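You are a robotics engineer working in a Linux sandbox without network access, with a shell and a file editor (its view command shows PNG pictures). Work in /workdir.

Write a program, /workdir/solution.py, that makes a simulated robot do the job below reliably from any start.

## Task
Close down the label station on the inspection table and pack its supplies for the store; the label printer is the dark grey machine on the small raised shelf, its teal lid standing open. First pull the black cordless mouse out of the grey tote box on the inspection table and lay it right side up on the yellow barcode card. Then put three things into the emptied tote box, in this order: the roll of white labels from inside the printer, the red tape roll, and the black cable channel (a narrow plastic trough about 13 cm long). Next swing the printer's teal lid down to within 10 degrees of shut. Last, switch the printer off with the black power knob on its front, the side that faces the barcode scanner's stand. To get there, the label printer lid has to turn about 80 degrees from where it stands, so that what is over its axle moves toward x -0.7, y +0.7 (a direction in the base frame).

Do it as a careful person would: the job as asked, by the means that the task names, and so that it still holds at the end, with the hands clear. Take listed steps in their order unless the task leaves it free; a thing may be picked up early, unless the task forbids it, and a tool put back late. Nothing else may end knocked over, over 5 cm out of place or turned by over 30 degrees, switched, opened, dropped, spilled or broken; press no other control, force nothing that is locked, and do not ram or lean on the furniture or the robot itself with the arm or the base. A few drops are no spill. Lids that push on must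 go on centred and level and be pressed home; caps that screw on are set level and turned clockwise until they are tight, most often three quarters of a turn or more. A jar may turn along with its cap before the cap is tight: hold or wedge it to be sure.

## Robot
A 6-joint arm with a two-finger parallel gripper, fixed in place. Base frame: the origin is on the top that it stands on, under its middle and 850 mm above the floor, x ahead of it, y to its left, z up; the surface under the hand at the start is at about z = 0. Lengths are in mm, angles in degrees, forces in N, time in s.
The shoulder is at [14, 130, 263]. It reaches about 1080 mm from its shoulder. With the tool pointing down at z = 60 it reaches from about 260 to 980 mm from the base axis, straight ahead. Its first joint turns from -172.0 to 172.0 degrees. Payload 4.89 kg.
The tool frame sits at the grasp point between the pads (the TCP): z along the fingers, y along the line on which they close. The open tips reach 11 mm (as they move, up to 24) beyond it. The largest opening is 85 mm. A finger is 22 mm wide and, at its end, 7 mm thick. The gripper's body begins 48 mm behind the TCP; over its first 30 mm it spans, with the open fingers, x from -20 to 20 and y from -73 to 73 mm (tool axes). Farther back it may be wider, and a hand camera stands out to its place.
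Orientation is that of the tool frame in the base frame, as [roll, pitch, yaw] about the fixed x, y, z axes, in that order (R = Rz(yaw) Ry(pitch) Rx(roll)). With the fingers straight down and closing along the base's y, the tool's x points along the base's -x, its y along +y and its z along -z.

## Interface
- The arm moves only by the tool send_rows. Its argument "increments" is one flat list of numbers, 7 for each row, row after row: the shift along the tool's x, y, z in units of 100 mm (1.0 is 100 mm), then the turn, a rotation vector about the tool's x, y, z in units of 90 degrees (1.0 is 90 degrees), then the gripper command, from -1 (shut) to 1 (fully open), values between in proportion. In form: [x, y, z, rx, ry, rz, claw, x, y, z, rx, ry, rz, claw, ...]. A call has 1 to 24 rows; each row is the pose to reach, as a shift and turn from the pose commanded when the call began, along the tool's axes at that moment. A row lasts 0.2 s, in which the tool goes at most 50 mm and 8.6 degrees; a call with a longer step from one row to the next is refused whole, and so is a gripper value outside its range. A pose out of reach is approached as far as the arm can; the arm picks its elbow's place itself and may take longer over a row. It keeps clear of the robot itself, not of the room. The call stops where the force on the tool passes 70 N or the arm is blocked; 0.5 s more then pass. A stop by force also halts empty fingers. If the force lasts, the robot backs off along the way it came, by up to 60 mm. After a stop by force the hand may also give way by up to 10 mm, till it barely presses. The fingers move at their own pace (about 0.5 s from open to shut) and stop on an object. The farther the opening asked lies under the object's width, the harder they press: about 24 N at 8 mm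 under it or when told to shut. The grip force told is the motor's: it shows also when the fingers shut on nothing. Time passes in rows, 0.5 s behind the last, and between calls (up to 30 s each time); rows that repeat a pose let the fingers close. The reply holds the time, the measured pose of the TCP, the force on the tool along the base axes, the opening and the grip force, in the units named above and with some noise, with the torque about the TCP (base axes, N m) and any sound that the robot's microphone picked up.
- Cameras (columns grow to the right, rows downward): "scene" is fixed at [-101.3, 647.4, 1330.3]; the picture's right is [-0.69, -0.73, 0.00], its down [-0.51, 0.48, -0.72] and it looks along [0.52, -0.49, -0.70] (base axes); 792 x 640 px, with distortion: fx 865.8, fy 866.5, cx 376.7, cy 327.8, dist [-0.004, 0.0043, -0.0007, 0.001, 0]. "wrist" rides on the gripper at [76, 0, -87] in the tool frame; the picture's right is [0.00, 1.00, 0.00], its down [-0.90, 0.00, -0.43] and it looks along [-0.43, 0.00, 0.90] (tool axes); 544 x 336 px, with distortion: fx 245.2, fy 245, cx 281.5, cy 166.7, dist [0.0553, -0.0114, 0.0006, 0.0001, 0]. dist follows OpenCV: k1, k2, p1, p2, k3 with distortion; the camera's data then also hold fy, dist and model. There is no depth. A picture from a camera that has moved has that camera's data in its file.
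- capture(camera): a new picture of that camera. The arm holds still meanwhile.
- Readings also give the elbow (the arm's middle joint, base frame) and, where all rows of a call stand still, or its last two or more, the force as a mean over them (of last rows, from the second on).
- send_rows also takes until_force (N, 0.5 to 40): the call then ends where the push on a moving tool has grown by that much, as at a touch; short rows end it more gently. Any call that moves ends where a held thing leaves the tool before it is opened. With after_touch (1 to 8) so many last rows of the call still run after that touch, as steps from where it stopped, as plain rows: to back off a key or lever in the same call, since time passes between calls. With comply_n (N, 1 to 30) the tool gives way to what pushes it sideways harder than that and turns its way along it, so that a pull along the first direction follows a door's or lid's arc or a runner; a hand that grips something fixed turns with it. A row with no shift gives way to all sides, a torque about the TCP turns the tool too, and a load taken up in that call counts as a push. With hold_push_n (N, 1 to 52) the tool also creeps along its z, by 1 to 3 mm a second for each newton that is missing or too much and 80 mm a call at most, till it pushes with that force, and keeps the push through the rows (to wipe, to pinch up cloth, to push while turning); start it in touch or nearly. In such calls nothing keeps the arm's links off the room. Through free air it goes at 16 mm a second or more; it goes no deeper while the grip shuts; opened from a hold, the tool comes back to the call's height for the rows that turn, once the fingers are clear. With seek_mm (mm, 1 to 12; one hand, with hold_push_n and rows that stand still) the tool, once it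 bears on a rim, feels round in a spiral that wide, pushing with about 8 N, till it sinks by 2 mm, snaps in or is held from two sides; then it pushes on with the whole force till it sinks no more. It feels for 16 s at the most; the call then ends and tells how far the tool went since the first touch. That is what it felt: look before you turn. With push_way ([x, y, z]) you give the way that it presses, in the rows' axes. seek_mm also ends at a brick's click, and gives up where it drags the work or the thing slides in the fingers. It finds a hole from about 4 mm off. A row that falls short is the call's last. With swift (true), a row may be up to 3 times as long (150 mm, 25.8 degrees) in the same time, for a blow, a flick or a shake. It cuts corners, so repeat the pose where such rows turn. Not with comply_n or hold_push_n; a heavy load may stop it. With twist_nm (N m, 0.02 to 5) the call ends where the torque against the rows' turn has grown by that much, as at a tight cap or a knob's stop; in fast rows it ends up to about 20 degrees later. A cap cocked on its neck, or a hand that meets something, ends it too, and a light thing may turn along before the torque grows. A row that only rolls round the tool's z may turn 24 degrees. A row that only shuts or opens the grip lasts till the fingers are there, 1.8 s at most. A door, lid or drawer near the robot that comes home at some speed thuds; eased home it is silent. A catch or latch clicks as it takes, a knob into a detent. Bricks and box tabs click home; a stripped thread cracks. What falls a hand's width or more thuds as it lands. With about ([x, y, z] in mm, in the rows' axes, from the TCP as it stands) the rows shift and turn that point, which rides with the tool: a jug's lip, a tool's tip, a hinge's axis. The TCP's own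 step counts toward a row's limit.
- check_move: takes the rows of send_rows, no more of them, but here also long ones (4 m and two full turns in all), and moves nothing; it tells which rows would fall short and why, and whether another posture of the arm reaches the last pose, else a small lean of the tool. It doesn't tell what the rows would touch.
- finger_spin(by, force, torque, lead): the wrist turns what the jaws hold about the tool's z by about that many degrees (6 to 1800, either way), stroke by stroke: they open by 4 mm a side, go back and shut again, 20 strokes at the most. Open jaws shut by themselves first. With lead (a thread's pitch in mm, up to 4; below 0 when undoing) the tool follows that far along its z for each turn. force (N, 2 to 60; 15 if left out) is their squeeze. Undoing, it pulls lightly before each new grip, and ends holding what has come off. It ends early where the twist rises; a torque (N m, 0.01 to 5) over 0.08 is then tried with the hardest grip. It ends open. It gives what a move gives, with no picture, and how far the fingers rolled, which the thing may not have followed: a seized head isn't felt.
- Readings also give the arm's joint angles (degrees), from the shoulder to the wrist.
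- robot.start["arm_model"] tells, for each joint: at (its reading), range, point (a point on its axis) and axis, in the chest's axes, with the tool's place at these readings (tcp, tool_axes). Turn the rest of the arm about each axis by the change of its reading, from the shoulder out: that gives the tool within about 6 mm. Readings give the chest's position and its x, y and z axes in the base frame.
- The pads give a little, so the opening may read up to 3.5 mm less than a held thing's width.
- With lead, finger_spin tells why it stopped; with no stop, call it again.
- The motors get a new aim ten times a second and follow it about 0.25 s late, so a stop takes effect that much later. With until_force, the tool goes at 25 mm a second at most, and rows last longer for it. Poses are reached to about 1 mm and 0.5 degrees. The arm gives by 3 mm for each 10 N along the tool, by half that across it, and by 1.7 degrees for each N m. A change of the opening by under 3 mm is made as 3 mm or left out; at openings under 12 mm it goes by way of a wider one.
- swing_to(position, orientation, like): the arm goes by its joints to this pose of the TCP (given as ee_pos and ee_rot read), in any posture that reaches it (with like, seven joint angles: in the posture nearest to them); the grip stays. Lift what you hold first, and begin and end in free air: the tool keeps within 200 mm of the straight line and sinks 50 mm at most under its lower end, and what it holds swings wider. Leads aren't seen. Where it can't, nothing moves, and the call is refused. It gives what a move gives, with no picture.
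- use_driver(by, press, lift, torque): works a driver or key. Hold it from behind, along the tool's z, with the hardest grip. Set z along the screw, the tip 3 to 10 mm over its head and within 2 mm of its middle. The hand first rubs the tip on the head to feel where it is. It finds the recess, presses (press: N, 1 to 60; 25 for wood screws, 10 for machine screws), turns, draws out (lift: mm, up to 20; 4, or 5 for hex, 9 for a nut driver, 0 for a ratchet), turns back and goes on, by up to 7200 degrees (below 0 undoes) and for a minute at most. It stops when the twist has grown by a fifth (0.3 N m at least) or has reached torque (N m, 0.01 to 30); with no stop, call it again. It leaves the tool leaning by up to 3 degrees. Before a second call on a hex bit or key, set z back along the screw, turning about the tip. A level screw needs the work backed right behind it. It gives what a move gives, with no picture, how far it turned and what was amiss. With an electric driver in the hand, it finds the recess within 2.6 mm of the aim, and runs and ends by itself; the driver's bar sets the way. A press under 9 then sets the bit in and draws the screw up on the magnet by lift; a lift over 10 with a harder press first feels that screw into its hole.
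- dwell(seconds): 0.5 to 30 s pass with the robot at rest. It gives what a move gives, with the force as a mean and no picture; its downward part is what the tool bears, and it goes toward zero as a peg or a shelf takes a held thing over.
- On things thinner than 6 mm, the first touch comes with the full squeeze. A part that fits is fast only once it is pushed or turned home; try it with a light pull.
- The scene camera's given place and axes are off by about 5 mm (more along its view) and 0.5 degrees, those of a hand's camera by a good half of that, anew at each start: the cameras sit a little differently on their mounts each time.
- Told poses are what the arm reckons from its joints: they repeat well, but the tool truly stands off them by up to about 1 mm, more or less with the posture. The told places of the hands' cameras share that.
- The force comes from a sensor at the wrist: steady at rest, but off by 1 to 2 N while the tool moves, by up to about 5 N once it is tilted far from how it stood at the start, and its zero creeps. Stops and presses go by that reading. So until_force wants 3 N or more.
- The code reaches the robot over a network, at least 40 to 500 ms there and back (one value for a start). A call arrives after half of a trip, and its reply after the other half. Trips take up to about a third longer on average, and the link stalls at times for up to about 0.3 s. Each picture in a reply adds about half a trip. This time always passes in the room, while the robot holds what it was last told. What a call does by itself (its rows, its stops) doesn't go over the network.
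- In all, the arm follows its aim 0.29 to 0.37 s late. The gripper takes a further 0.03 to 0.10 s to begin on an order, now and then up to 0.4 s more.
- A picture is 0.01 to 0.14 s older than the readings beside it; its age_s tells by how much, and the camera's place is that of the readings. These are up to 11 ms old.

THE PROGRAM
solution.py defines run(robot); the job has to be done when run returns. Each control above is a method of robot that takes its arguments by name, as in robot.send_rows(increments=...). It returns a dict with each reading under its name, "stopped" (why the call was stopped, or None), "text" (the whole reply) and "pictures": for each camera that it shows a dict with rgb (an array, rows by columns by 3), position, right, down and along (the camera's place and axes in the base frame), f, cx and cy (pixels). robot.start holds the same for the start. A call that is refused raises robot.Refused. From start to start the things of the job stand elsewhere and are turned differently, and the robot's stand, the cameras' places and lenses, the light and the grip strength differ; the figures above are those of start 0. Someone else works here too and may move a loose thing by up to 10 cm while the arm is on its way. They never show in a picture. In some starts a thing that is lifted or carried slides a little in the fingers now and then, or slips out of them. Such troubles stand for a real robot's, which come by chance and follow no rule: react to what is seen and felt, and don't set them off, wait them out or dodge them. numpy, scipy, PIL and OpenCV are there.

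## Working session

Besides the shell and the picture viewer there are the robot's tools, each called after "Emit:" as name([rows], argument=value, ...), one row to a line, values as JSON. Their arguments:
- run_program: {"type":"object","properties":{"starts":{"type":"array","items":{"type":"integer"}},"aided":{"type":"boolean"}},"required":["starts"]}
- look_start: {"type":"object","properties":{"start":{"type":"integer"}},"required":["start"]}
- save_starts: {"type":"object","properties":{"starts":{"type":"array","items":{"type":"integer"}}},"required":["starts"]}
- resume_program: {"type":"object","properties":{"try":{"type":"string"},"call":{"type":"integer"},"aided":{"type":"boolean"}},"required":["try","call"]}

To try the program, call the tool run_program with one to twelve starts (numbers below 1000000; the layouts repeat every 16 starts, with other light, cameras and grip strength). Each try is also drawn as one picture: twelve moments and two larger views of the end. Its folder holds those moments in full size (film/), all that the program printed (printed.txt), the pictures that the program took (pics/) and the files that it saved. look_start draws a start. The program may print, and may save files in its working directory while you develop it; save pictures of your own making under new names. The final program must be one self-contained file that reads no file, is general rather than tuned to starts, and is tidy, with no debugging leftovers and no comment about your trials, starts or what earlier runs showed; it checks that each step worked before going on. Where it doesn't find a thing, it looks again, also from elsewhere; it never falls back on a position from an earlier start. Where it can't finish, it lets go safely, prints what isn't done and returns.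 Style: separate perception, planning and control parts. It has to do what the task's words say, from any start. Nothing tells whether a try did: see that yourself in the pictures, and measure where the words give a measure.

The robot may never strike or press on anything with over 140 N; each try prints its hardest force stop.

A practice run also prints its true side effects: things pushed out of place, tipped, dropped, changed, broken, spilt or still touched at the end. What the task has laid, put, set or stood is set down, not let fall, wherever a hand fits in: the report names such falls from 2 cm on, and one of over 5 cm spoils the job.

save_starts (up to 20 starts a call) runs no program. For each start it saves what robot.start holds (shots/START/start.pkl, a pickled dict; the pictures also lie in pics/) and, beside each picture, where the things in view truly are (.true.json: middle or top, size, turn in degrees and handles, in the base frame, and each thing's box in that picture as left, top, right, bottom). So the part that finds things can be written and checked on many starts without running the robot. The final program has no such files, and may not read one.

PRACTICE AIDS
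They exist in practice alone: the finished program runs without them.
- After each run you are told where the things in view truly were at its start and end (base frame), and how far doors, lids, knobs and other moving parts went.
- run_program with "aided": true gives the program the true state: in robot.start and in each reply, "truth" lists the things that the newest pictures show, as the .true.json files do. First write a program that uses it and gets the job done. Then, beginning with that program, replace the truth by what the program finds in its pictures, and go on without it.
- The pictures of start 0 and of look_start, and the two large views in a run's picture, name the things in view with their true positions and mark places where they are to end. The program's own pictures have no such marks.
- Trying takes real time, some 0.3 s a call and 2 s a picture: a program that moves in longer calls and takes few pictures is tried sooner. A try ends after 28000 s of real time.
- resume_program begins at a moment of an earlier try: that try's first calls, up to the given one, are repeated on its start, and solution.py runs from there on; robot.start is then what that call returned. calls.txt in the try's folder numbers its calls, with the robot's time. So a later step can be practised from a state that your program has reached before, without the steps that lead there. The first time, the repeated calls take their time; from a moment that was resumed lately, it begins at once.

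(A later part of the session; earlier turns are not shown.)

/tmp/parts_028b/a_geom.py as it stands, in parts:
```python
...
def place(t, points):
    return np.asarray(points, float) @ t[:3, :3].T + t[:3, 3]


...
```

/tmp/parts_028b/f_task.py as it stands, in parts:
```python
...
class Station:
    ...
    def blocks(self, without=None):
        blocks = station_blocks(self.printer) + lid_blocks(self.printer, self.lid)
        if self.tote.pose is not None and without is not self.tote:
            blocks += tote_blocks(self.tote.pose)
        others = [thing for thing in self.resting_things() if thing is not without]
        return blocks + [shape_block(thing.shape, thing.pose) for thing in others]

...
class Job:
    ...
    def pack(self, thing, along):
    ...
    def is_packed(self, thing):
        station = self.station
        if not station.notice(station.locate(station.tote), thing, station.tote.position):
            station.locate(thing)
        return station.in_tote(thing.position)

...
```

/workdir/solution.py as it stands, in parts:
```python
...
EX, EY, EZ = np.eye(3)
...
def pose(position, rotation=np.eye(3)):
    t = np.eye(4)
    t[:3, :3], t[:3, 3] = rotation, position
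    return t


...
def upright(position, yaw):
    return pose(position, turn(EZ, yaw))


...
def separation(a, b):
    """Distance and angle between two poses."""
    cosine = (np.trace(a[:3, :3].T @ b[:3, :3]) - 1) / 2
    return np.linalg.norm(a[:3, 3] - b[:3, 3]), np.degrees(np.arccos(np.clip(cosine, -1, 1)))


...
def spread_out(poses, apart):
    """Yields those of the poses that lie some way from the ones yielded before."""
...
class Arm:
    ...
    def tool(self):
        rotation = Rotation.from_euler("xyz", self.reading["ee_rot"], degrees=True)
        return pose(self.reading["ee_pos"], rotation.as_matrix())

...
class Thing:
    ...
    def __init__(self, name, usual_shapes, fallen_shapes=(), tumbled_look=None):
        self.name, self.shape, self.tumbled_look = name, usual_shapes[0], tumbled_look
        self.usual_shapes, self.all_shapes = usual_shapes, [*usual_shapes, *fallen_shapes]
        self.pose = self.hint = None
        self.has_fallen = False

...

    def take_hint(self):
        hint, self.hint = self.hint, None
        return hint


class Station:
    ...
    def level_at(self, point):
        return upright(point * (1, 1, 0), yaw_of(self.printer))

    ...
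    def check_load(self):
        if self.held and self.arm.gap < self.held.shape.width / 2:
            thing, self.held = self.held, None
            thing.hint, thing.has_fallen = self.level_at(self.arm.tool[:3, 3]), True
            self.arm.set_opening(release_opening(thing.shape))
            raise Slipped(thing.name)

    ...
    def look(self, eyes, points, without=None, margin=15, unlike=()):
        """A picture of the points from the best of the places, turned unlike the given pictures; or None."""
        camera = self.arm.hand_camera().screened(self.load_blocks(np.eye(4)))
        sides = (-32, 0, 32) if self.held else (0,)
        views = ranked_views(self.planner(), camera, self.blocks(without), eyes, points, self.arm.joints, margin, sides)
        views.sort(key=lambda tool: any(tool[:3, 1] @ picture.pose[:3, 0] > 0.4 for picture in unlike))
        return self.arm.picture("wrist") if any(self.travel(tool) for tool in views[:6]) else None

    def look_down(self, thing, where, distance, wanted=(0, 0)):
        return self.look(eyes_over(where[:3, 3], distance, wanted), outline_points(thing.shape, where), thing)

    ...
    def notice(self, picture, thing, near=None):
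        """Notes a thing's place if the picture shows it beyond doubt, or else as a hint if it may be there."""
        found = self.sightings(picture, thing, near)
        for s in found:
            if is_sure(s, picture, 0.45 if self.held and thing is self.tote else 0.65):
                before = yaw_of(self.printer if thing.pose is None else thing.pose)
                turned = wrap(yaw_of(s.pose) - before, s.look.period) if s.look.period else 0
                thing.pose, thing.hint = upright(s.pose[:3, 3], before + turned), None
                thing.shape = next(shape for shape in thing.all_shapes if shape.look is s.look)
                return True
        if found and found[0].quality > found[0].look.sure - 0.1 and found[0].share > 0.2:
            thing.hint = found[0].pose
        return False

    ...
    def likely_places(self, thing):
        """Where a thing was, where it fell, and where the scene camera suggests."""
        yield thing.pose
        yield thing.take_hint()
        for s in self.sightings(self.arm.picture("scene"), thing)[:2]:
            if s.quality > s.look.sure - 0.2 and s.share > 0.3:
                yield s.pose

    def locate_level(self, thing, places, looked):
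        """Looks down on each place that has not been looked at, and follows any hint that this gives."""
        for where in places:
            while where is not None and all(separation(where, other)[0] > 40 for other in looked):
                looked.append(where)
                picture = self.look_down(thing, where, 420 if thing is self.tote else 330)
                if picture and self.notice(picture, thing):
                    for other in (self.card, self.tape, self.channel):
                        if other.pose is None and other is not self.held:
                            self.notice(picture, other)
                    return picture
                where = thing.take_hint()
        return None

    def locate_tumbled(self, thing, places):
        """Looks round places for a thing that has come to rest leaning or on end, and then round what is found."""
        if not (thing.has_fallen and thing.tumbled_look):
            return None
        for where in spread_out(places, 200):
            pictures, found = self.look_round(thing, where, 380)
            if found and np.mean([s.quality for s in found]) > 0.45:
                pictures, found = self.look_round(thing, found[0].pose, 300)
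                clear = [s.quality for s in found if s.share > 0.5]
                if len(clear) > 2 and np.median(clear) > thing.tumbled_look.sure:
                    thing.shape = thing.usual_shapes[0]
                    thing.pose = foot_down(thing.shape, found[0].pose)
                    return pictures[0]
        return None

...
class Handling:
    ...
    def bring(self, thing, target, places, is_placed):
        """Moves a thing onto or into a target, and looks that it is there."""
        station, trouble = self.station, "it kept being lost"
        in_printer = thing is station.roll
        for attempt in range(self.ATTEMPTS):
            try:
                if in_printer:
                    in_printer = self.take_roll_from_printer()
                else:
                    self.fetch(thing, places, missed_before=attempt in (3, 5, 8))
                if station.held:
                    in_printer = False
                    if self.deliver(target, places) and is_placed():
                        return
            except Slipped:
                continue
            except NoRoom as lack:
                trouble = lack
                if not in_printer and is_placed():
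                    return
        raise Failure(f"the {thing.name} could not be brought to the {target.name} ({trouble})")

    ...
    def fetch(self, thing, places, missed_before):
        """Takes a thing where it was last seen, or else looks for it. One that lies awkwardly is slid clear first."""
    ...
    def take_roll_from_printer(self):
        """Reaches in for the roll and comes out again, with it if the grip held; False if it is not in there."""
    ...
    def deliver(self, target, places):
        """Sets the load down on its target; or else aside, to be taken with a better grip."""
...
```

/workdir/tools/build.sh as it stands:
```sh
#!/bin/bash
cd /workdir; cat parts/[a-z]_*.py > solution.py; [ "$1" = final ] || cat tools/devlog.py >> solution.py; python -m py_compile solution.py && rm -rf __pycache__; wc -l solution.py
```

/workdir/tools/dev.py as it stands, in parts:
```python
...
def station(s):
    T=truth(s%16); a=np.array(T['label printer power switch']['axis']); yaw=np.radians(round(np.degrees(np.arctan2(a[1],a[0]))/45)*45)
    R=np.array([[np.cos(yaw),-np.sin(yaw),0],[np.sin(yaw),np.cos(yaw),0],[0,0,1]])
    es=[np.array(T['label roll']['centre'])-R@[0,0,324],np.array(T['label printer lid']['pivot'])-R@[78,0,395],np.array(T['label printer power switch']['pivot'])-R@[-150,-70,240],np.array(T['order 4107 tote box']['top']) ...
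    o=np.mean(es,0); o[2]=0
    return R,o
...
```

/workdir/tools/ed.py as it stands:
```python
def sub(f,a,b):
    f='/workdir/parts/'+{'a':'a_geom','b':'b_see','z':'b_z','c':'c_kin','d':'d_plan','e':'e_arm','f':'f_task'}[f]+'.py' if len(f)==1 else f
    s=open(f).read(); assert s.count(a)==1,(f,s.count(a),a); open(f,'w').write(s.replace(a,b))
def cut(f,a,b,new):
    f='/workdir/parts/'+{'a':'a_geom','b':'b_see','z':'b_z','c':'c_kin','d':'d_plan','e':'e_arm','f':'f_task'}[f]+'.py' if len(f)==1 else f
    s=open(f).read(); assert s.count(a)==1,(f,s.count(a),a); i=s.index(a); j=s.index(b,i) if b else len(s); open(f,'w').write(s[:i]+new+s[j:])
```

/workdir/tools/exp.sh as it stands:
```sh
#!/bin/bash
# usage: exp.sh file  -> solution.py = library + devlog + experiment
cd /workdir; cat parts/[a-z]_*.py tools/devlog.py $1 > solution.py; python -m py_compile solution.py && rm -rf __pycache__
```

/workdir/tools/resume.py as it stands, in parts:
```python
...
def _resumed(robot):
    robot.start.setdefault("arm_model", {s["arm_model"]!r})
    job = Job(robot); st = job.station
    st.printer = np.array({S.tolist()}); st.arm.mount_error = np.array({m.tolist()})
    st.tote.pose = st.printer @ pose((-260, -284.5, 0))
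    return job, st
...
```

```bash
cd /workdir && python - <<'E'
import sys;sys.path.insert(0,'tools')
from ed import *
sub('f','''        self.pose = self.hint = None
''','''        self.pose, self.hints = None, []
''')
sub('f','''    def take_hint(self):
        hint, self.hint = self.hint, None
        return hint
''','''    def take_hints(self):
        hints, self.hints = self.hints, []
        return hints
''')
sub('f','thing.hint, thing.has_fallen = self.level_at(self.arm.tool[:3, 3]), True','thing.hints, thing.has_fallen = [self.level_at(self.arm.tool[:3, 3])], True')
sub('f','or else as a hint if it may be there."""','or else hints at where it may be."""')
sub('f','thing.pose, thing.hint = upright(s.pose[:3, 3], before + turned), None','thing.pose, thing.hints = upright(s.pose[:3, 3], before + turned), []')
sub('f','''        if found and found[0].quality > found[0].look.sure - 0.1 and found[0].share > 0.2:
            thing.hint = found[0].pose
''','''        likely = [s.pose for s in found[:3] if s.quality > s.look.sure - 0.1 and s.share > 0.2]
        thing.hints = list(spread_out(likely, 40)) or thing.hints
''')
sub('f','''        yield thing.pose
        yield thing.take_hint()
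''','''        if thing.pose is not None:
            yield thing.pose
        yield from thing.take_hints()
''')
cut('f','''        """Looks down on each place that has not been looked at, and follows any hint that this gives."""''','''    def locate_tumbled''','''        """Looks down on each place that has not been looked at, and follows any hints that this gives."""
        for waiting in ([where] for where in places):
            while waiting:
                where = waiting.pop(0)
                if any(separation(where, other)[0] <= 40 for other in looked):
                    continue
                looked.append(where)
                picture = self.look_down(thing, where, 420 if thing is self.tote else 330)
                if picture and self.notice(picture, thing):
                    for other in (self.card, self.tape, self.channel):
                        if other.pose is None and other is not self.held:
                            self.notice(picture, other)
                    return picture
                waiting += thing.take_hints()
        return None

''')
cut('f','''        in_printer = thing is station.roll
''','''            except Slipped:
                continue''','''        in_printer, tries_to_lift = thing is station.roll, 0
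        for _ in range(self.ATTEMPTS):
            try:
                if in_printer:
                    in_printer = self.take_roll_from_printer()
                else:
                    tries_to_lift += 1
                    self.fetch(thing, places, missed_before=tries_to_lift % 3 == 0)
                if station.held:
                    in_printer, tries_to_lift = False, 0
                    if self.deliver(target, places) and is_placed():
                        return
''')
E
awk 'length>120{print FILENAME": "FNR}' parts/[a-z]_*.py; python -m pyflakes --version 2>&1 | head -1; tools/build.sh final; python - <<'E'
import ast,re,collections
s=open('/workdir/solution.py').read()
t=ast.parse(s)
names=collections.Counter(re.findall(r'[A-Za-z_]\w*',s))
defs=set()
for n in ast.walk(t):
    if isinstance(n,(ast.FunctionDef,ast.ClassDef)): defs.add(n.name)
    if isinstance(n,ast.Name) and isinstance(n.ctx,ast.Store): defs.add(n.id)
    if isinstance(n,ast.Attribute) and isinstance(n.ctx,ast.Store): defs.add(n.attr)
    if isinstance(n,ast.alias): defs.add(n.asname or n.name)
    if isinstance(n,ast.arg): defs.add(n.arg)
print([d for d in defs if names[d]<2])
print(len(s.splitlines()))
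E
```

```text
parts/c_kin.py: 207
python3.13: No module named pyflakes
2075 solution.py
['__add__']
2075
```

```bash
cd /workdir && cat parts/a_geom.py parts/c_kin.py
```

```text
from collections import namedtuple
from itertools import islice, product

import cv2
import numpy as np
from scipy import ndimage, spatial
from scipy.spatial.transform import Rotation

# ======================================================================================
# Geometry (lengths in mm, angles in degrees, poses as 4 x 4 matrices in the base frame)
# ======================================================================================

EX, EY, EZ = np.eye(3)


def unit(v):
    v = np.asarray(v, float)
    return v / np.linalg.norm(v, axis=-1, keepdims=True)


def turn(axis, degrees):
    return Rotation.from_rotvec(unit(axis) * np.radians(degrees)).as_matrix()


def pose(position, rotation=np.eye(3)):
    t = np.eye(4)
    t[:3, :3], t[:3, 3] = rotation, position
    return t


def stacked(positions, rotations):
    poses = np.tile(np.eye(4), (len(positions), 1, 1))
    poses[:, :3, :3], poses[:, :3, 3] = rotations.as_matrix(), positions
    return poses


def upright(position, yaw):
    return pose(position, turn(EZ, yaw))


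def yaw_of(t):
    return np.degrees(np.arctan2(t[1, 0], t[0, 0]))


def is_level(t):
    return t[2, 2] > 0.99


def levelled(t):
    return t if is_level(t) else upright(t[:3, 3] * (1, 1, 0), yaw_of(t))


def place(t, points):
    return np.asarray(points, float) @ t[:3, :3].T + t[:3, 3]


def inverse(t):
    return pose(-t[:3, :3].T @ t[:3, 3], t[:3, :3].T)


def shifted(t, offset):
    return pose(t[:3, 3] + offset, t[:3, :3])


def backed(t, distance):
    """The tool pose drawn back along its own fingers."""
    return shifted(t, -distance * t[:3, 2])


def swung(point, axis, degrees):
    """The motion that turns things about a line."""
    r = turn(axis, degrees)
    return pose(point - r @ point, r)


def tool_pose(position, pointing, closing):
    z = unit(pointing)
    y = unit(closing - z * np.dot(closing, z))
    return pose(position, np.column_stack([np.cross(y, z), y, z]))


def separation(a, b):
    """Distance and angle between two poses."""
    cosine = (np.trace(a[:3, :3].T @ b[:3, :3]) - 1) / 2
    return np.linalg.norm(a[:3, 3] - b[:3, 3]), np.degrees(np.arccos(np.clip(cosine, -1, 1)))


def nearest(poses, t):
    return int(np.argmin([np.add(*separation(t, other)) for other in poses]))


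def partway(a, b, share):
    vector = Rotation.from_matrix(a[:3, :3].T @ b[:3, :3]).as_rotvec()
    rotation = a[:3, :3] @ Rotation.from_rotvec(share * vector).as_matrix()
    return pose(a[:3, 3] + share * (b[:3, 3] - a[:3, 3]), rotation)


def line(a, b, step=20.0, step_turn=5.0):
    """Poses on the straight way from a (left out) to b."""
    distance, angle = separation(a, b)
    n = max(1, int(np.ceil(max(distance / step, angle / step_turn))))
    return [partway(a, b, k / n) for k in range(1, n + 1)]


def polyline(poses, step=20.0, step_turn=5.0):
    return [t for a, b in zip(poses, poses[1:]) for t in line(a, b, step, step_turn)]


def wrap(angle, period=360.0):
    return (angle + period / 2) % period - period / 2


# ======================================================================================
# Planning: the arm's kinematics and shape, the room, and free paths
# ======================================================================================

class Kinematics:
    """Closed-form model of the six-joint arm, measured from the robot's own description."""

    def __init__(self, start):
        model = start["arm_model"]
        joints = [0, 1, 3, 4, 5, 6]
        chest = np.array(start["chest position"])
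        points = np.array(model["point"])[joints] + chest
        self.limits = np.array(model["range"])[joints] + [4, -4]
        self.limits[2, 0], self.limits[4] = 14, (18, 157)
        self.origin = points[0]
        self.upper_side = np.linalg.norm(points[1] - points[0])
        side = (points[1] - points[0]) / self.upper_side
        self.fore_side, self.wrist_side = (points[[2, 4]] - points[0]) @ side
        flat = points - np.outer((points - points[0]) @ side, side)
        self.upper, self.fore = np.linalg.norm(np.diff(flat[1:4], axis=0), axis=1)
        along, tcp = -np.array(model["axis"][5]), np.array(model["tcp"]) + chest
        self.offset = (tcp - points[4]) @ along
        self.hand = np.linalg.norm(tcp - points[4] - self.offset * along)

    def links(self, q):
        """For rows of joint angles: side axis, elbow, wrist, wrist axis, tool rotation and TCP."""
        q = np.radians(np.atleast_2d(q)).T[..., None]
        out = np.cos(q[0]) * EX + np.sin(q[0]) * EY
        side = np.cross(EZ, out)
        elbow = self.origin + self.upper * (np.sin(q[1]) * out + np.cos(q[1]) * EZ)
        wrist = elbow + self.fore * (np.sin(q[1] + q[2]) * out + np.cos(q[1] + q[2]) * EZ)
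        pitch = q[1] + q[2] - q[3]
        axis = np.cos(pitch) * out - np.sin(pitch) * EZ
        z = -np.sin(q[4]) * (np.sin(pitch) * out + np.cos(pitch) * EZ) + np.cos(q[4]) * side
        x = -np.cos(q[5]) * axis - np.sin(q[5]) * np.cross(z, axis)
        tcp = wrist + self.wrist_side * side + self.offset * axis + self.hand * z
        return side, elbow, wrist, axis, np.stack([x, np.cross(z, x), z], axis=-1), tcp

    def forward(self, q):
        *_, rotations, tcps = self.links(q)
        return [pose(p, r) for p, r in zip(tcps, rotations)]

    def solve(self, poses):
        """Joint angles for poses; a row of NaN where one is out of reach or the wrist is near its dead point."""
        t = np.asarray(poses).reshape(-1, 4, 4)
        x, z = t[:, :3, 0], t[:, :3, 2]
        centre = t[:, :3, 3] - self.hand * z - self.origin
        with np.errstate(invalid="ignore", divide="ignore"):
            q1 = np.arctan2(centre[:, 1], centre[:, 0]) - np.arcsin(self.wrist_side / np.hypot(*centre[:, :2].T))
            out = np.outer(np.cos(q1), EX) + np.outer(np.sin(q1), EY)
            q5 = np.arccos(np.sum(z * np.cross(EZ, out), axis=1))
            pitch = np.arctan2(-np.sum(z * out, axis=1), -z[:, 2])
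            axis = np.cos(pitch)[:, None] * out - np.outer(np.sin(pitch), EZ)
            q6 = np.arctan2(-np.sum(x * np.cross(z, axis), axis=1), -np.sum(x * axis, axis=1))
            wrist = centre - self.offset * axis
            r, h = np.sum(wrist * out, axis=1), wrist[:, 2]
            q3 = np.arccos((r * r + h * h - self.upper ** 2 - self.fore ** 2) / (2 * self.upper * self.fore))
            q2 = np.arctan2(r, h) - np.arctan2(self.fore * np.sin(q3), self.upper + self.fore * np.cos(q3))
        q = np.degrees(np.column_stack([q1, q2, q3, q2 + q3 - pitch, q5, q6]))
        q[~self.allowed(q)] = np.nan
        return q

    def allowed(self, q):
        return np.all((q >= self.limits[:, 0]) & (q <= self.limits[:, 1]), axis=1)

    def arm_balls(self, q):
        """Centres (postures x balls x 3) and radii of balls that cover the arm's links."""
        side, elbow, wrist, axis, rotation, tcp = self.links(q)
        balls = [(self.origin + s * (elbow - self.origin) + self.upper_side * side, 52)
                 for s in np.linspace(0.15, 0.9, 7)]
        balls += [(elbow + s * side, 68) for s in (10, 70, 130, 160)]
        balls += [(elbow + s * (wrist - elbow) + self.fore_side * side, 62) for s in np.linspace(0.15, 0.9, 8)]
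        balls += [(wrist + s * side, radius) for s, radius in ((-20, 44), (5, 66), (30, 44), (60, 44), (90, 44))]
        balls += [(wrist + self.wrist_side * side + s * axis, 45) for s in (-22, 5, 35, 65)]
        balls += [(tcp - s * rotation[:, :, 2], 43) for s in (268, 245, 220, 195, 172)]
        return np.stack([b[0] for b in balls], axis=1), np.array([b[1] for b in balls], float)


def tip_reach(gap):
    """How far the finger tips stand beyond the TCP at an opening."""
    return 11 + 13 * np.sqrt(max(0.0, 1 - gap / 85))


def body_balls(gap):
    """Balls (x, y, z, radius in the tool frame) that cover the gripper and its camera, up to the fingers."""
    balls = [(0, 0, -150, 41), (0, 0, -128, 41), (0, 0, -108, 40), (0, 0, -78, 27), (55, 0, -113, 11), (83, 0, -97, 21)]
    balls += [(-46, y, z, 13) for y in (-10, 10) for z in (-112, -97, -83)]
    half, tip = gap / 2, tip_reach(gap)
    for s in (-1, 1):
        balls += [(0, s * (half + 18), tip - 46, 15), (0, s * (0.5 * half + 8), -56, 21)]
        for x in (-5, 5):
            balls += [(x, s * (0.7 * half + 34), tip - 66, 13), (x, s * (0.35 * half + 49), -76, 14)]
    return np.array(balls, float)


def finger_balls(gap):
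    half, tip = gap / 2, tip_reach(gap)
    return np.array([(x, s * (half + 3.5), tip - 4, 4.5) for s in (-1, 1) for x in (-7, 0, 7)]
                    + [(x, s * (half + 7), tip - back, 7.5) for s in (-1, 1) for x in (-4, 4) for back in (13, 23, 33)])


def moved_balls(t, balls):
    return np.c_[place(t, balls[:, :3]), balls[:, 3]]


def block(frame, low, high, rounding=0.0):
    """An obstacle: the pose of a box's middle, its half sizes and the radius of its edges."""
    low, high = np.array(low, float), np.array(high, float)
    return frame @ pose((low + high) / 2), (high - low) / 2 - rounding, rounding


def block_distance(points, obstacle):
    frame, half, rounding = obstacle
    beyond = np.abs(frame[:3, :3].T @ np.reshape(points - frame[:3, 3], (-1, 3)).T) - half[:, None]
    distance = np.linalg.norm(np.maximum(beyond, 0), axis=0) + np.minimum(beyond.max(axis=0), 0)
    return distance.reshape(np.shape(points)[:-1]) - rounding


def room_among(blocks, points):
    return np.min([block_distance(points, obstacle) for obstacle in blocks], axis=0)


ROBOT_MAST = block(np.eye(4), (-150, -215, 0), (-25, -105, 960))
ROBOT_STAND = block(np.eye(4), (-160, -212, 0), (155, 137, 105))
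ROBOT_TRUNK = block(np.eye(4), (-15, -75, 0), (135, 75, 335))
NO_LOAD = np.zeros((0, 4))


class Planner:
    """Finds postures and paths that keep the arm, the hand and its load clear of a list of blocks."""

    TRAVEL_CLEARANCE, TRAVEL_FLOOR = 22.0, 60.0
    NO_POSTURE = -1000.0

    def __init__(self, kinematics, blocks, gap, load=NO_LOAD, landing_floor=20.0):
        self.kin, self.blocks, self.landing_floor = kinematics, blocks, landing_floor
        self.tips = np.vstack([finger_balls(gap), load])
        self.hand = np.vstack([body_balls(gap), self.tips])

    def clearance(self, q, landing=False):
        """For rows of joint angles: the least distance to anything. Fingers that are landing may near the table."""
        q = np.atleast_2d(q)
        valid = self.kin.allowed(q)
        result = np.full(len(q), self.NO_POSTURE)
        if not valid.any():
            return result
        *_, rotation, tcp = self.kin.links(q[valid])
        arm, arm_radii = self.kin.arm_balls(q[valid])
        centres = np.concatenate([arm, tcp[:, None] + self.hand[:, :3] @ rotation.transpose(0, 2, 1)], axis=1)
        radii = np.r_[arm_radii, self.hand[:, 3]]
        heights = centres[..., 2] - radii
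        heights = heights[:, :-len(self.tips)] - self.landing_floor if landing else heights - self.TRAVEL_FLOOR
        least = heights.min(axis=1)
        for obstacle, first in [(b, 0) for b in self.blocks] + [(ROBOT_MAST, 0), (ROBOT_STAND, 7), (ROBOT_TRUNK, 17)]:
            least = np.minimum(least, (block_distance(centres[:, first:], obstacle) - radii[first:]).min(axis=1))
        for links, first, allowance in ((slice(0, 7), 19, 0), (slice(11, 19), 36, 25)):
            apart = np.linalg.norm(centres[:, links, None] - centres[:, None, first:], axis=3)
            least = np.minimum(least, (apart - radii[links, None] - radii[first:]).min(axis=(1, 2)) + allowance)
        result[valid] = least
        return result

    def path_clearance(self, poses, landing=False):
        """The least clearance along consecutive tool poses."""
        q = self.kin.solve(poses)
        if np.isnan(q).any() or (len(q) > 1 and np.abs(np.diff(q, axis=0)).max() > 45):
            return self.NO_POSTURE
        return self.clearance(q, landing).min()

    @staticmethod
    def between(a, b, step=1.5):
        n = int(np.abs((b - a) * [1, 1, 0.8, 0.5, 0.5, 0.3]).max() / step) + 2
        return np.linspace(a, b, n)

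    def route(self, start, goal):
        """Joint angles along a free way from start to goal, or None."""
        ends = np.array([start, goal])
        slack = np.minimum(self.clearance(ends) - 1, self.TRAVEL_CLEARANCE)
        if slack[1] < -5:
            return None

        def free(a, b):
            q = self.between(a, b)
            away = np.abs((q[:, None] - ends) * [1, 1, 0.8, 0.5, 0.5, 0.3]).max(axis=2)
            needed = np.minimum(slack + 1.5 * np.maximum(away - 3, 0), self.TRAVEL_CLEARANCE).min(axis=1)
            return np.all(self.clearance(q) >= needed)

        corners = self._corners(start, goal, free)
        if corners is None:
            return None
        return np.concatenate([self.between(a, b, 0.5)[1:] for a, b in zip(corners, corners[1:])])

    def _corners(self, start, goal, free):
        if free(start, goal):
            return [start, goal]
        for way in sorted(self._detours(start, goal), key=self._toil)[:250]:
            if all(free(a, b) for a, b in zip(way, way[1:])):
                return way
        way = self._search(start, goal, free)
        if way is not None:
            for _ in range(3):
                way = self._shortened([q for a, b in zip(way, way[1:]) for q in (a, (a + b) / 2)] + [goal], free)
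        return way

    def _detours(self, start, goal):
        """Yields ways through postures that lie beside or over the straight way's ends and middle."""
        asides = [(0, 0), *circle(70, 8), *circle(150, 8)]
        moves = [(0, (*aside, rise)) for aside in asides for rise in (0, 60, 130, 220)] + [(60, 30 * EZ), (120, 60 * EZ)]
        poses = self.kin.forward([start, (start + goal) / 2, goal])
        q = self.kin.solve([shifted(backed(t, back), shift) for back, shift in moves for t in poses])
        for postures, usable in zip(q.reshape(-1, 3, 6), self.clearance(q).reshape(-1, 3) >= self.TRAVEL_CLEARANCE):
            yield from ([start, *postures[via], goal] for via in ([0], [1], [2], [0, 2]) if usable[via].all())

    def _toil(self, way):
        """Long ways cost more, and so do high ones, from which a load would fall far."""
        q = np.concatenate([np.linspace(a, b, 8) for a, b in zip(way, way[1:])])
        tcp = self.kin.links(q)[-1]
        steps = np.linalg.norm(np.diff(tcp, axis=0), axis=1) + 2 * joint_distance(q[1:], q[:-1])
        return steps @ tcp[1:, 2]

    def _search(self, start, goal, free):
        """Two random trees grow toward each other in joint space."""
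        random = np.random.default_rng(0)
        trees = [([start], [-1]), ([goal], [-1])]
        spread = np.array([30, 35, 35, 45, 35, 45])
        low = np.maximum(np.minimum(start, goal) - spread, self.kin.limits[:, 0])
        high = np.minimum(np.maximum(start, goal) + spread, self.kin.limits[:, 1])

        def extend(tree, target, stride):
            nodes, parents = tree
            parent = int(np.argmin(np.linalg.norm(np.array(nodes) - target, axis=1)))
            step = target - nodes[parent]
            new = nodes[parent] + step * min(1, stride / max(np.linalg.norm(step), 1e-6))
            if not free(nodes[parent], new):
                return False
            nodes.append(new)
            parents.append(parent)
            return True

        def branch(tree):
            (nodes, parents), way, k = tree, [], len(tree[0]) - 1
            while k >= 0:
                way.append(nodes[k])
                k = parents[k]
            return way

        for k in range(2500):
            this, other = trees[k % 2], trees[1 - k % 2]
            if extend(this, random.uniform(low, high), random.uniform(8, 35)):
                if extend(other, this[0][-1], np.inf):
                    return branch(trees[0])[::-1] + branch(trees[1])[1:]
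        return None

    @staticmethod
    def _shortened(way, free):
        short, k = [way[0]], 0
        while k < len(way) - 1:
            k = next((j for j in range(len(way) - 1, k + 1, -1) if free(way[k], way[j])), k + 1)
            short.append(way[k])
        return short


def joint_distance(q, reference):
    return np.nan_to_num(np.abs(q - reference) @ [1, 1, 1, 0.5, 0.5, 0.4])
```

```bash
cd /workdir && python - <<'E'
import sys;sys.path.insert(0,'tools')
from ed import *
sub('c','''        moves = [(0, (*aside, rise)) for aside in asides for rise in (0, 60, 130, 220)] + [(60, 30 * EZ), (120, 60 * EZ)]
''','''        moves = [(0, (*aside, rise)) for aside in asides for rise in (0, 60, 130, 220)]
        moves += [(60, 30 * EZ), (120, 60 * EZ)]
''')
E
awk 'length>120{print FILENAME": "FNR}' parts/[a-z]_*.py; cat tools/build.sh; tools/build.sh final; head -20 solution.py; python tools/dry.py 3 11 2>&1 | tail -12 | cut -c1-200; cat tools/devlog.py | head -70
```

```text
#!/bin/bash
cd /workdir; cat parts/[a-z]_*.py > solution.py; [ "$1" = final ] || cat tools/devlog.py >> solution.py; python -m py_compile solution.py && rm -rf __pycache__; wc -l solution.py
2076 solution.py
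from collections import namedtuple
from itertools import islice, product

import cv2
import numpy as np
from scipy import ndimage, spatial
from scipy.spatial.transform import Rotation

# ======================================================================================
# Geometry (lengths in mm, angles in degrees, poses as 4 x 4 matrices in the base frame)
# ======================================================================================

EX, EY, EZ = np.eye(3)


def unit(v):
    v = np.asarray(v, float)
    return v / np.linalg.norm(v, axis=-1, keepdims=True)


3 mouse t10 l0 c2>(-0,-0,0)c19 | roll>(84,0,180)c19 | red t t-20 l0 c4>(-84,10,30)c13 | cable t0 l0 c5>(-0,10,120)c5 [34, 13, 6, 13, 6, 10, 13, 34] 127 307 15s
11 mouse t10 l0 c2>(21,-15,180)c9 | roll>(84,0,180)c19 | red t t-10 l0 c2>(-84,-10,60)c14 | cable t0 l0 c5>(0,-10,-120)c5 [26, 11, 3, 14, 6, 10, 13, 35] 131 329 25s


# ---- development logging
import time as _time, traceback as _tb
_L = {"f": None, "n": 0}
def _log(*a):
    print(*a, file=_L["f"], flush=True)
def _fmt(T):
    st = _L.get("st")
    if T is None: return "None"
    if st is not None and st.printer is not None: T = inverse(st.printer) @ T
    return f"({T[0,3]:.1f},{T[1,3]:.1f},{T[2,3]:.1f}|{yaw_of(T):.0f},t{np.degrees(np.arccos(min(1,abs(T[2,2])))):.0f})"
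def _wrap(cls, name, show):
    f = getattr(cls, name) if cls else globals()[name]
    def g(*a, **k):
        t0 = _time.process_time(); r = f(*a, **k)
        m = show(r, *a, **k)
        if m: _log(f"[{_L['n']}] {name} {m} {_time.process_time()-t0:.1f}s")
        return r
    setattr(cls, name, g) if cls else globals().__setitem__(name, g)
def _send_show(r, s, poses, **g):
    _L["n"] += 1; d = s.reading
    return f"t={d['t']:.0f} n={len(poses)} {g or ''} {_fmt(s.tool)} err={separation(s.tool,poses[-1])[0]:.1f} F={d['contact_force']} gap={d['finger_gap']} {(d['stopped'] or '')[:75]} {[l[:70] for l in d['text'].splitlines() if 'heard' in l or 'leant' in l] or ''}"
def _pic_show(r, s, camera):
    _L["n"] += 1
    return camera + " eye " + _fmt(r.pose)
_wrap(Arm, "_send", _send_show); _wrap(Arm, "picture", _pic_show)
_wrap(Station, "sightings", lambda r, s, p, th, *a: th.name + " " + " ".join(f"{_fmt(x.pose)}{x.quality:.2f}/{x.share:.1f}{'' if x.look is th.all_shapes[0].look else '#%d' % [k.look is x.look for k in th.all_shapes].index(True)}" for x in r[:3]))
_wrap(Station, "still_there", lambda r, s, p, th: f"{th.name} {r} q={(lambda x: (round(x.quality,2), round(x.share,2), np.round(separation(x.pose,th.pose),1)))(sighting(p,th.shape.look,th.pose,(5,3)))}")
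_wrap(Station, "refit_printer", lambda r, s, p: f"base {s.printer[:2,3].round(2).tolist()} {yaw_of(s.printer):.2f} mount {s.arm.mount_error[:3,3].round(1)} {Rotation.from_matrix(s.arm.mount_error[:3,:3]).as_rotvec(degrees=True).round(2)}")
_wrap(Station, "clutter", lambda r, *a: f"{len(r)}")
_wrap(Station, "travel", lambda r, s, g: "" if r else "NO ROUTE " + _fmt(g))
_wrap(Handling, "plan_pick", lambda r, s, th, *a: f"{th.name} tilt {r[0].tilt} cost {r[1].cost:.1f} {_fmt(r[1].tool)} {r[2]}" if r else "None")
_wrap(Handling, "slide_out", lambda r, s, th, *a: f"{th.name} {r}")
_wrap(Handling, "set_down", lambda r, *a: f"{r}")
for _n in ("stray_yellow", "find_lid_angle", "find_knob_angle", "lamp_is_lit", "find_newcomer"): _wrap(None, _n, lambda r, *a: f"{r}")
_wrap(None, "find_printer", lambda r, *a: f"{_fmt(r[0])} {r[1]:.2f}")
_wrap(None, "search", lambda r, p, look, m, *a: "roll " + " ".join(f"{_fmt(x.pose)}{x.quality:.2f}/{x.share:.1f}" for x in r[:3]) if m[2,3] > 200 else "")
_wrap(None, "find_roll_in_printer", lambda r, *a: _fmt(r))
_check = Station.check_load
def _checked(s):
    try: _check(s)
    except Slipped as e: _log(f"[{_L['n']}] SLIP {e} at {_fmt(s.arm.tool)}"); print("slip", e); raise
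Station.check_load = _checked
_wrap(None, "way_to_roll", lambda r, *a: f"{r and [_fmt(t) for t in r[4::5]]}")
_init = Station.__init__
def _i(s, robot): _L["st"] = s; _init(s, robot)
Station.__init__ = _i
_run = run
def run(robot):
    _L["f"] = open("log.txt", "w"); t0 = _time.time()
    try: _run(robot)
    except Exception: _log(_tb.format_exc()); print(_tb.format_exc()[-1500:])
    print([l for l in _L["st"].arm.reading["text"].splitlines() if "hardest" in l], "calls", _L["n"], "wall", round(_time.time() - t0), "cpu", round(_time.process_time()))
_wrap(None, "search_tumbled", lambda r, *a: f"{r and _fmt(r[0].pose)} z{r and r[0].pose[2,2].round(2)} {[(round(s.quality,2), round(float(s.share),1)) for s in r]}")
```

```bash
cd /workdir && python - <<'E'
import sys;sys.path.insert(0,'tools')
from ed import *
sub('a','''from collections import namedtuple
''','''"""Closes down the label station: the mouse onto its card, the supplies into the tote, the printer shut and off.

Perception fits edge models of the things to the cameras' pictures. Planning chooses views, grips and free paths for
a model of the arm among blocks. Control runs the steps, and looks after each whether it worked.
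"""
from collections import namedtuple
''')
E
cat tools/resume.py; cat tools/stress.py | head -80; grep -n "" runs/030_start103/log.txt | sed -n '/picture wrist/p;/find_roll/p;/DROP/p;/SLIP/p' | sed -n 14,26p | cut -c1-150
```

```text
"""usage: resume.py run bodyfile : experiment build that takes over the state measured in an earlier run"""
import sys,subprocess;sys.path.insert(0,'/workdir/tools')
from lib import *
run=sys.argv[1];S,m=mount_of(run);s=dev.load_start(0)
open('/tmp/r.py','w').write(f'''

def _resumed(robot):
    robot.start.setdefault("arm_model", {s["arm_model"]!r})
    job = Job(robot); st = job.station
    st.printer = np.array({S.tolist()}); st.arm.mount_error = np.array({m.tolist()})
    st.tote.pose = st.printer @ pose((-260, -284.5, 0))
    return job, st
'''+open(sys.argv[2]).read())
subprocess.run(['/workdir/tools/exp.sh','/tmp/r.py'])


# ---- stress test: deliberate drops, for practising recovery
_rng = np.random.default_rng(int(_time.time()))
_D = {"left": None, "done": set()}
_ROWS = {"mouse": 62, "label roll": 100, "red tape roll": 55, "cable channel": 62}
_plain_send = Arm._send
def _dropping_send(s, poses, **g):
    st = _L["st"]
    if st.held and st.held.name not in _D["done"] and s.gap > 10:
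        if _D["left"] is None: _D["left"] = int(_rng.integers(8, _ROWS[st.held.name]))
        if _D["left"] < len(poses):
            k = _D["left"]; name = st.held.name; _D["done"].add(name); _D["left"] = None
            here, rows = inverse(s.tool), []
            for i, step in enumerate(here @ t for t in poses[:k + 3]):
                rows += [*step[:3, 3] / 100, *Rotation.from_matrix(step[:3, :3]).as_rotvec(degrees=True) / 90, -1 if i < k else min(85, s.gap + 5) / 42.5 - 1]
            s.reading = s.robot.send_rows(increments=[float(v) for v in rows]); _L["n"] += 1
            _log(f"[{_L['n']}] DROP {name} at {_fmt(poses[k])}")
            s.reading = s.robot.dwell(seconds=1); _L["n"] += 1
            _plain_send(s, [s.tool] * 3)
            return False
        _D["left"] -= len(poses)
    return _plain_send(s, poses, **g)
Arm._send = _dropping_send
def _run(robot):
    job = Job(robot); st = job.station; job.survey(); out = []
    for name, step in (("mouse", job.lay_mouse_on_card), ("roll", lambda: job.pack(st.roll, 92)), ("tape", lambda: job.pack(st.tape, -85)), ("channel", lambda: job.pack(st.channel, -5))):
        _D["left"] = None
        try:
            step(); out.append(name + " ok")
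        except Failure as e:
            out.append(f"{name} FAILED {e}"); _log(f"[{_L['n']}] FAILED {name} {e}")
            if st.held: job.handling.put_aside()
    print("; ".join(out)); _log("RESULT", "; ".join(out))
79:[43] picture wrist eye (-47.4,-541.4,330.3|127,t34) 0.0s
85:[45] picture wrist eye (-110.7,-581.6,246.8|120,t25) 0.0s
94:[52] picture wrist eye (-46.5,-541.5,330.7|-153,t4) 0.0s
100:[54] picture wrist eye (-262.4,-286.5,420.3|-133,t4) 0.0s
106:[58] picture wrist eye (-100.5,-3.3,517.8|-86,t36) 0.0s
108:[58] find_roll_in_printer (-26.6,-2.7,285.5|2,t0) 0.3s
114:[63] DROP label roll at (-72.5,-10.8,441.8|-1,t60)
118:[67] SLIP label roll at (-199.4,-89.9,479.3|-0,t68)
122:[71] picture wrist eye (-101.2,-3.6,518.3|-87,t37) 0.0s
124:[71] find_roll_in_printer None 0.2s
128:[75] picture wrist eye (-394.1,-89.5,267.7|-71,t42) 0.0s
131:[77] picture wrist eye (114.9,-385.2,329.5|-93,t4) 0.0s
136:[80] picture wrist eye (-26.6,-540.7,330.6|-133,t4) 0.0s
```

```bash
cd /workdir && cat > /tmp/b1.py <<'E'
def _run(robot):
    job, st = _resumed(robot)
    job.pack(st.roll, 92); print("roll packed")
E
python tools/resume.py 030_start103 /tmp/b1.py; grep -n "^75 \|^ *75 " runs/030_start103/calls.txt
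```

```text
75:75 200.2 s capture
```

Emit:
resume_program(try="030_start103", call=75)

```text
start 103: the program ran to its end; ended at 268 s after 22 calls; force stops 0; side effects: mouse was dropped, not set down; picture: runs/031_start103/film.png
truly, at the start (base frame, mm): cordless mouse middle [300.0, 380.0, 21.0], turned -180.0 degrees; route card middle [513.0, 123.0, 0.0], turned 30.0 degrees; label roll middle [560.0, 665.0, 324.0], turned -90.0 degrees; order 4107 tote box top [300.0, 380.0, 4.0], turned -180.0 degrees; tape roll middle [654.0, 314.0, 10.0], turned -75.0 degrees; cable channel middle [837.0, 467.0, 12.0], turned -87.0 degrees; label printer lid middle [596.0, 665.0, 493.0], turned to 85.0 degrees (shut 0.0, open 85.0); label printer power switch middle [398.0, 595.0, 240.0], turned to 90.0 degrees (shut 0.0, open 90.0)
truly, at the end (base frame, mm): cordless mouse middle [513.0, 123.0, 18.0], turned 120.0 degrees; route card middle [514.0, 123.0, 0.0], turned 30.0 degrees; label roll middle [388.0, 378.0, 44.0], turned -91.0 degrees; order 4107 tote box top [300.0, 380.0, 4.0], turned -180.0 degrees; tape roll middle [654.0, 314.0, 10.0], turned -75.0 degrees; cable channel middle [837.0, 467.0, 12.0], turned -87.0 degrees; label printer lid middle [596.0, 665.0, 493.0], turned to 85.0 degrees (shut 0.0, open 85.0); label printer power switch middle [398.0, 595.0, 240.0], turned to 90.0 degrees (shut 0.0, open 90.0); label printer print button middle [403.0, 575.0, 315.0], slid to -0.0 (shut 0.0, open 5.0); tote box middle [300.0, 380.0, 50.0], turned -180.0 degrees; grey holder clamp middle [326.0, 202.0, 41.0], turned to 0.0 degrees (shut 0.0, open 90.0); barcode scanner middle [108.0, 714.0, 194.0], turned -125.0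 degrees; harness connector middle [162.0, 190.0, 11.0], turned 107.0 degrees
truly, parts that move: label printer lid turns from 0 (shut) to 85 (open) degrees: 85 at the start, 85 to 85 on the way, 85 at the end; label printer power switch turns from 0 (shut) to 90 (open) degrees: 90 at the start, 90 to 90 on the way, 90 at the end; label printer print button slides from 0 (shut) to 5 (open) mm: -0 at the start, -0 to -0 on the way, -0 at the end; grey holder clamp turns from 0 (shut) to 90 (open) degrees: 0 at the start, 0 to 0 on the way, 0 at the end; blue holder clamp turns from 0 (shut) to 90 (open) degrees: 0 at the start, 0 to 0 on the way, 0 at the end
roll packed
[] calls 22 wall 185 cpu 8
```

```bash
cd /workdir && cat > /tmp/b2.py <<'E'
def _run(robot):
    job, st = _resumed(robot)
    st.roll.has_fallen = True
    print(job.is_packed(st.roll), st.roll.shape.size)
    job.pack(st.tape, -85); job.pack(st.channel, -5); print("all packed")
E
python tools/resume.py 030_start113 /tmp/b2.py; grep -n "^115 " runs/030_start113/calls.txt
```

```text
115:115 365.0 s capture
```

Emit:
resume_program(try="030_start113", call=115)

```text
start 113: the program ran to its end; ended at 503 s after 47 calls; force stops 0; side effects: none; picture: runs/032_start113/film.png
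truly, at the start (base frame, mm): cordless mouse middle [300.0, 330.0, 21.0], turned 180.0 degrees; route card middle [404.0, 6.0, 0.0], turned -108.0 degrees; label roll middle [560.0, 615.0, 324.0], turned -90.0 degrees; order 4107 tote box top [300.0, 330.0, 4.0], turned 180.0 degrees; tape roll middle [596.0, 212.0, 10.0], turned -55.0 degrees; cable channel middle [674.0, 374.0, 12.0], turned 119.0 degrees; label printer lid middle [597.0, 615.0, 493.0], turned to 85.0 degrees (shut 0.0, open 85.0); label printer power switch middle [398.0, 545.0, 240.0], turned to 90.0 degrees (shut 0.0, open 90.0)
truly, at the end (base frame, mm): cordless mouse middle [402.0, 6.0, 18.0], turned 164.0 degrees; route card middle [402.0, 6.0, 0.0], turned -106.0 degrees; label roll middle [391.0, 331.0, 34.0], turned -89.0 degrees; order 4107 tote box top [300.0, 327.0, 4.0], turned -179.0 degrees; tape roll middle [216.0, 336.0, 14.0], turned 65.0 degrees; cable channel middle [288.0, 337.0, 16.0], turned 120.0 degrees; label printer lid middle [597.0, 615.0, 493.0], turned to 85.0 degrees (shut 0.0, open 85.0); label printer power switch middle [398.0, 545.0, 240.0], turned to 90.0 degrees (shut 0.0, open 90.0); label printer print button middle [403.0, 525.0, 315.0], slid to -0.0 (shut 0.0, open 5.0); tote box middle [300.0, 327.0, 50.0], turned -179.0 degrees; grey holder clamp middle [326.0, 152.0, 41.0], turned to 0.0 degrees (shut 0.0, open 90.0); barcode scanner middle [108.0, 664.0, 194.0], turned -125.0 degrees; harness connector middle [162.0, 140.0, 11.0], turned 107.0 degrees
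truly, parts that move: label printer lid turns from 0 (shut) to 85 (open) degrees: 85 at the start, 85 to 85 on the way, 85 at the end; label printer power switch turns from 0 (shut) to 90 (open) degrees: 90 at the start, 90 to 90 on the way, 90 at the end; label printer print button slides from 0 (shut) to 5 (open) mm: -0 at the start, -0 to -0 on the way, -0 at the end; grey holder clamp turns from 0 (shut) to 90 (open) degrees: 0 at the start, 0 to 0 on the way, 0 at the end; blue holder clamp turns from 0 (shut) to 90 (open) degrees: 0 at the start, 0 to 0 on the way, 0 at the end
True (77, 77, 60)
all packed
[] calls 47 wall 337 cpu 32
```

```bash
cd /workdir && cat > /tmp/b3.py <<'E'
def _run(robot):
    job, st = _resumed(robot)
    st.roll.has_fallen = True
    st.roll.hints = [st.level_at(place(st.printer, (-186, -178, 0)))]
    st.take_roll = None
    job.handling.take_roll_from_printer = lambda: False
    job.pack(st.roll, 92); print("roll packed")
E
python tools/resume.py 030_start114 /tmp/b3.py; grep -n "^128 " runs/030_start114/calls.txt
```

```text
128:128 383.4 s capture
```

Emit:
resume_program(try="030_start114", call=128)

```text
start 114: the program ran to its end; ended at 587 s after 45 calls; force stops 0; side effects: label roll was dropped, not set down; picture: runs/033_start114/film.png
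truly, at the start (base frame, mm): cordless mouse middle [330.0, -250.0, 21.0], turned 90.0 degrees; route card middle [94.0, -495.0, 0.0], turned 52.0 degrees; label roll middle [615.0, -510.0, 324.0], turned -180.0 degrees; order 4107 tote box top [330.0, -250.0, 4.0], turned 90.0 degrees; tape roll middle [372.0, -472.0, 10.0], turned -94.0 degrees; cable channel middle [373.0, -653.0, 12.0], turned 93.0 degrees; label printer lid middle [615.0, -546.0, 493.0], turned to 85.0 degrees (shut 0.0, open 85.0); label printer power switch middle [545.0, -348.0, 240.0], turned to 90.0 degrees (shut 0.0, open 90.0)
truly, at the end (base frame, mm): cordless mouse middle [94.0, -494.0, 18.0], turned -53.0 degrees; route card middle [94.0, -494.0, 0.0], turned 52.0 degrees; order 4107 tote box top [330.0, -250.0, 4.0], turned 90.0 degrees; tape roll middle [372.0, -472.0, 10.0], turned -94.0 degrees; cable channel middle [373.0, -653.0, 12.0], turned 93.0 degrees; label printer lid middle [615.0, -546.0, 493.0], turned to 85.0 degrees (shut 0.0, open 85.0); label printer power switch middle [545.0, -348.0, 240.0], turned to 90.0 degrees (shut 0.0, open 90.0); label printer print button middle [525.0, -353.0, 315.0], slid to -0.0 (shut 0.0, open 5.0); tote box middle [330.0, -250.0, 50.0], turned 90.0 degrees; grey holder clamp middle [152.0, -276.0, 41.0], turned to 0.0 degrees (shut 0.0, open 90.0); barcode scanner middle [667.0, -56.0, 194.0], turned 142.0 degrees; harness connector middle [140.0, -112.0, 11.0], turned 17.0 degrees
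truly, parts that move: label printer lid turns from 0 (shut) to 85 (open) degrees: 85 at the start, 85 to 85 on the way, 85 at the end; label printer power switch turns from 0 (shut) to 90 (open) degrees: 90 at the start, 90 to 90 on the way, 90 at the end; label printer print button slides from 0 (shut) to 5 (open) mm: -0 at the start, -0 to -0 on the way, -0 at the end; grey holder clamp turns from 0 (shut) to 90 (open) degrees: 0 at the start, 0 to 0 on the way, 0 at the end; blue holder clamp turns from 0 (shut) to 90 (open) degrees: 0 at the start, 0 to 0 on the way, 0 at the end
Traceback (most recent call last):
  File "solution.py", line 2133, in run
    try: _run(robot)
         ~~~~^^^^^^^
  File "solution.py", line 2151, in _run
    job.pack(st.roll, 92); print("roll packed")
    ~~~~~~~~^^^^^^^^^^^^^
  File "solution.py", line 1949, in pack
    self.handling.bring(thing, tote, places, lambda: self.is_packed(thing))
    ~~~~~~~~~~~~~~~~~~~^^^^^^^^^^^^^^^^^^^^^^^^^^^^^^^^^^^^^^^^^^^^^^^^^^^^
  File "solution.py", line 1686, in bring
    self.fetch(thing, places, missed_before=tries_to_lift % 3 == 0)
    ~~~~~~~~~~^^^^^^^^^^^^^^^^^^^^^^^^^^^^^^^^^^^^^^^^^^^^^^^^^^^^^
  File "solution.py", line 1706, in fetch
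    picture = station.locate_with_holder(thing)
  File "solution.py", line 1645, in locate_with_holder
    picture = self.locate(thing)
  File "solution.py", line 1582, in locate
    raise NotFound(f"the {thing.name} was not found")
<run_path>.NotFound: the label roll was not found

[] calls 45 wall 687 cpu 105
```

```bash
cd /workdir && grep -n "picture\|sightings\|NO ROUTE" runs/033_start114/log.txt | cut -c1-190 | tail -42
```

```text
19:[11] sightings label roll (-254.0,-490.5,0.0|90,t0)0.62/0.7#1 (-249.9,-476.7,-0.0|68,t0)0.56/0.8#1 (-208.8,-483.2,0.0|-64,t0)0.47/1.0#2 3.4s
21:[13] picture wrist eye (-19.2,-219.3,329.6|17,t4) 0.0s
22:[13] sightings label roll (-217.7,-174.0,0.0|2,t0)0.44/0.7#1 (146.8,-274.6,0.0|3,t0)0.85/0.3#1 (-206.0,-174.2,0.0|3,t0)0.42/0.6#1 2.5s
24:[15] picture wrist eye (147.9,-274.9,330.0|-3,t4) 0.0s
25:[15] sightings label roll (-106.2,-228.2,-0.0|-2,t0)0.63/0.6#2 (-133.2,-396.0,0.0|-179,t0)0.82/0.4#1 (-14.3,-255.6,-0.0|15,t0)0.45/1.0#2 3.8s
27:[17] picture wrist eye (-60.8,-324.4,312.7|-5,t26) 0.0s
28:[17] sightings label roll (-237.3,-500.4,-0.0|154,t0)0.58/0.6#1 (-353.9,-408.2,0.0|21,t0)0.45/0.8#1 (-344.1,-354.6,4.0|-48,t0)0.45/0.8#2 3.6s
30:[19] picture wrist eye (290.7,-129.9,328.8|-3,t4) 0.0s
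31:[19] sightings label roll (8.1,-220.7,-0.0|-9,t0)0.54/0.8#2 (-38.6,-255.2,-0.0|136,t0)0.77/0.4#1 (-39.2,-255.5,-0.0|-44,t0)0.77/0.4#1 2.9s
33:[21] picture wrist eye (222.1,-480.5,331.1|37,t4) 0.0s
34:[21] sightings label roll (-14.6,-535.6,0.0|97,t0)0.57/1.0#1 (-4.4,-601.4,-0.0|16,t0)0.55/1.0#1 (-5.9,-601.5,-0.0|15,t0)0.54/0.9#1 3.6s
36:[23] picture wrist eye (-188.1,-527.1,313.1|138,t19) 0.0s
37:[23] sightings label roll (-240.8,-748.7,0.0|143,t0)0.47/1.0 (-236.2,-488.3,-0.0|21,t0)0.40/0.7#2 (-262.6,-813.7,-0.0|9,t0)0.38/1.0#2 2.6s
39:[25] picture wrist eye (0.1,-565.6,265.7|171,t42) 0.0s
40:[25] sightings label roll (-33.6,-608.0,0.0|30,t0)0.93/0.4#1 (-243.9,-811.0,-0.0|25,t0)0.50/1.0#2 (-146.7,-792.4,0.0|30,t0)0.50/1.0#1 4.6s
42:[27] picture wrist eye (-34.6,-505.1,314.2|180,t20) 0.0s
43:[27] sightings label roll (19.6,-483.9,-0.0|126,t0)1.00/0.5#1 (23.0,-487.9,0.0|125,t0)1.00/0.5#1 (-287.9,-627.6,-0.0|22,t0)0.52/0.7#2 3.9s
45:[29] picture wrist eye (19.5,-484.0,330.4|176,t4) 0.0s
46:[29] sightings label roll (59.2,-621.4,-0.0|32,t0)0.67/0.8#1 (233.3,-478.7,0.0|45,t0)0.63/1.0#1 (-240.0,-489.3,-0.0|93,t0)0.57/0.7#1 3.5s
48:[31] picture wrist eye (-330.7,-91.1,330.8|177,t4) 0.0s
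49:[31] sightings label roll (-481.6,-11.0,-0.0|5,t0)0.67/0.7#1 (-496.7,0.3,0.0|4,t0)0.48/0.5 (-485.7,-12.9,-0.0|10,t0)0.33/0.8#1 2.7s
51:[33] picture wrist eye (-479.9,-279.4,329.5|177,t4) 0.0s
52:[33] sightings label roll (-202.7,-159.2,0.0|35,t0)0.72/0.5#1 (-376.9,-353.0,4.0|-20,t0)0.31/0.6#2 (-175.1,-240.4,4.0|33,t0)0.54/0.3#2 2.6s
54:[35] picture wrist eye (-90.3,-328.7,196.7|-180,t70) 0.0s
55:[35] sightings label roll (384.9,87.6,-0.0|33,t0)0.79/0.5#2 (-78.5,57.1,-0.0|94,t0)0.59/1.0#1 (-473.8,39.9,-0.0|135,t0)0.97/0.4#1 3.6s
58:[38] picture wrist eye (312.8,16.3,314.0|-24,t20) 0.0s
59:[38] sightings label roll (220.8,75.9,0.0|101,t0)0.14/0.5#1 (301.9,-5.9,0.0|140,t0)0.07/0.7 (222.3,66.2,-0.0|106,t0)0.10/0.4 1.6s
60:[38] travel NO ROUTE (-581.1,148.0,186.4|135,t44) 5.7s
61:[38] travel NO ROUTE (-572.3,158.1,184.1|160,t46) 5.6s
62:[38] travel NO ROUTE (-591.2,139.2,184.4|111,t46) 5.9s
63:[38] travel NO ROUTE (-581.4,148.3,206.5|135,t54) 5.6s
64:[38] travel NO ROUTE (-621.6,133.3,144.8|62,t72) 6.0s
65:[38] travel NO ROUTE (-617.6,129.5,157.3|69,t64) 6.2s
68:[41] picture wrist eye (279.5,-758.1,329.7|156,t4) 0.0s
69:[41] sightings label roll (66.8,-825.2,0.0|129,t0)0.68/0.8#1 (95.2,-811.1,-0.0|-1,t0)0.51/0.8#2 (65.7,-626.3,-0.0|30,t0)0.42/0.9#1 3.1s
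71:[43] picture wrist eye (-261.9,-287.0,420.4|137,t4) 0.0s
72:[43] sightings tote box (-260.3,-285.0,0.0|-0,t0)0.88/0.9 (-260.3,-285.0,-0.0|-0,t0)0.88/0.9 (-253.9,-277.0,-0.0|174,t0)0.72/0.9 1.4s
73:[43] sightings barcode card  0.0s
74:[43] sightings cable channel (-525.3,-11.0,0.0|171,t0)0.60/0.8 (-53.9,-688.8,-0.0|35,t0)0.63/0.5 (-500.9,-14.4,-0.0|-5,t0)0.42/0.9 0.4s
76:[45] picture wrist eye (-261.1,-284.5,419.6|-144,t4) 0.0s
92:    picture = station.locate_with_holder(thing)
94:    picture = self.locate(thing)
```

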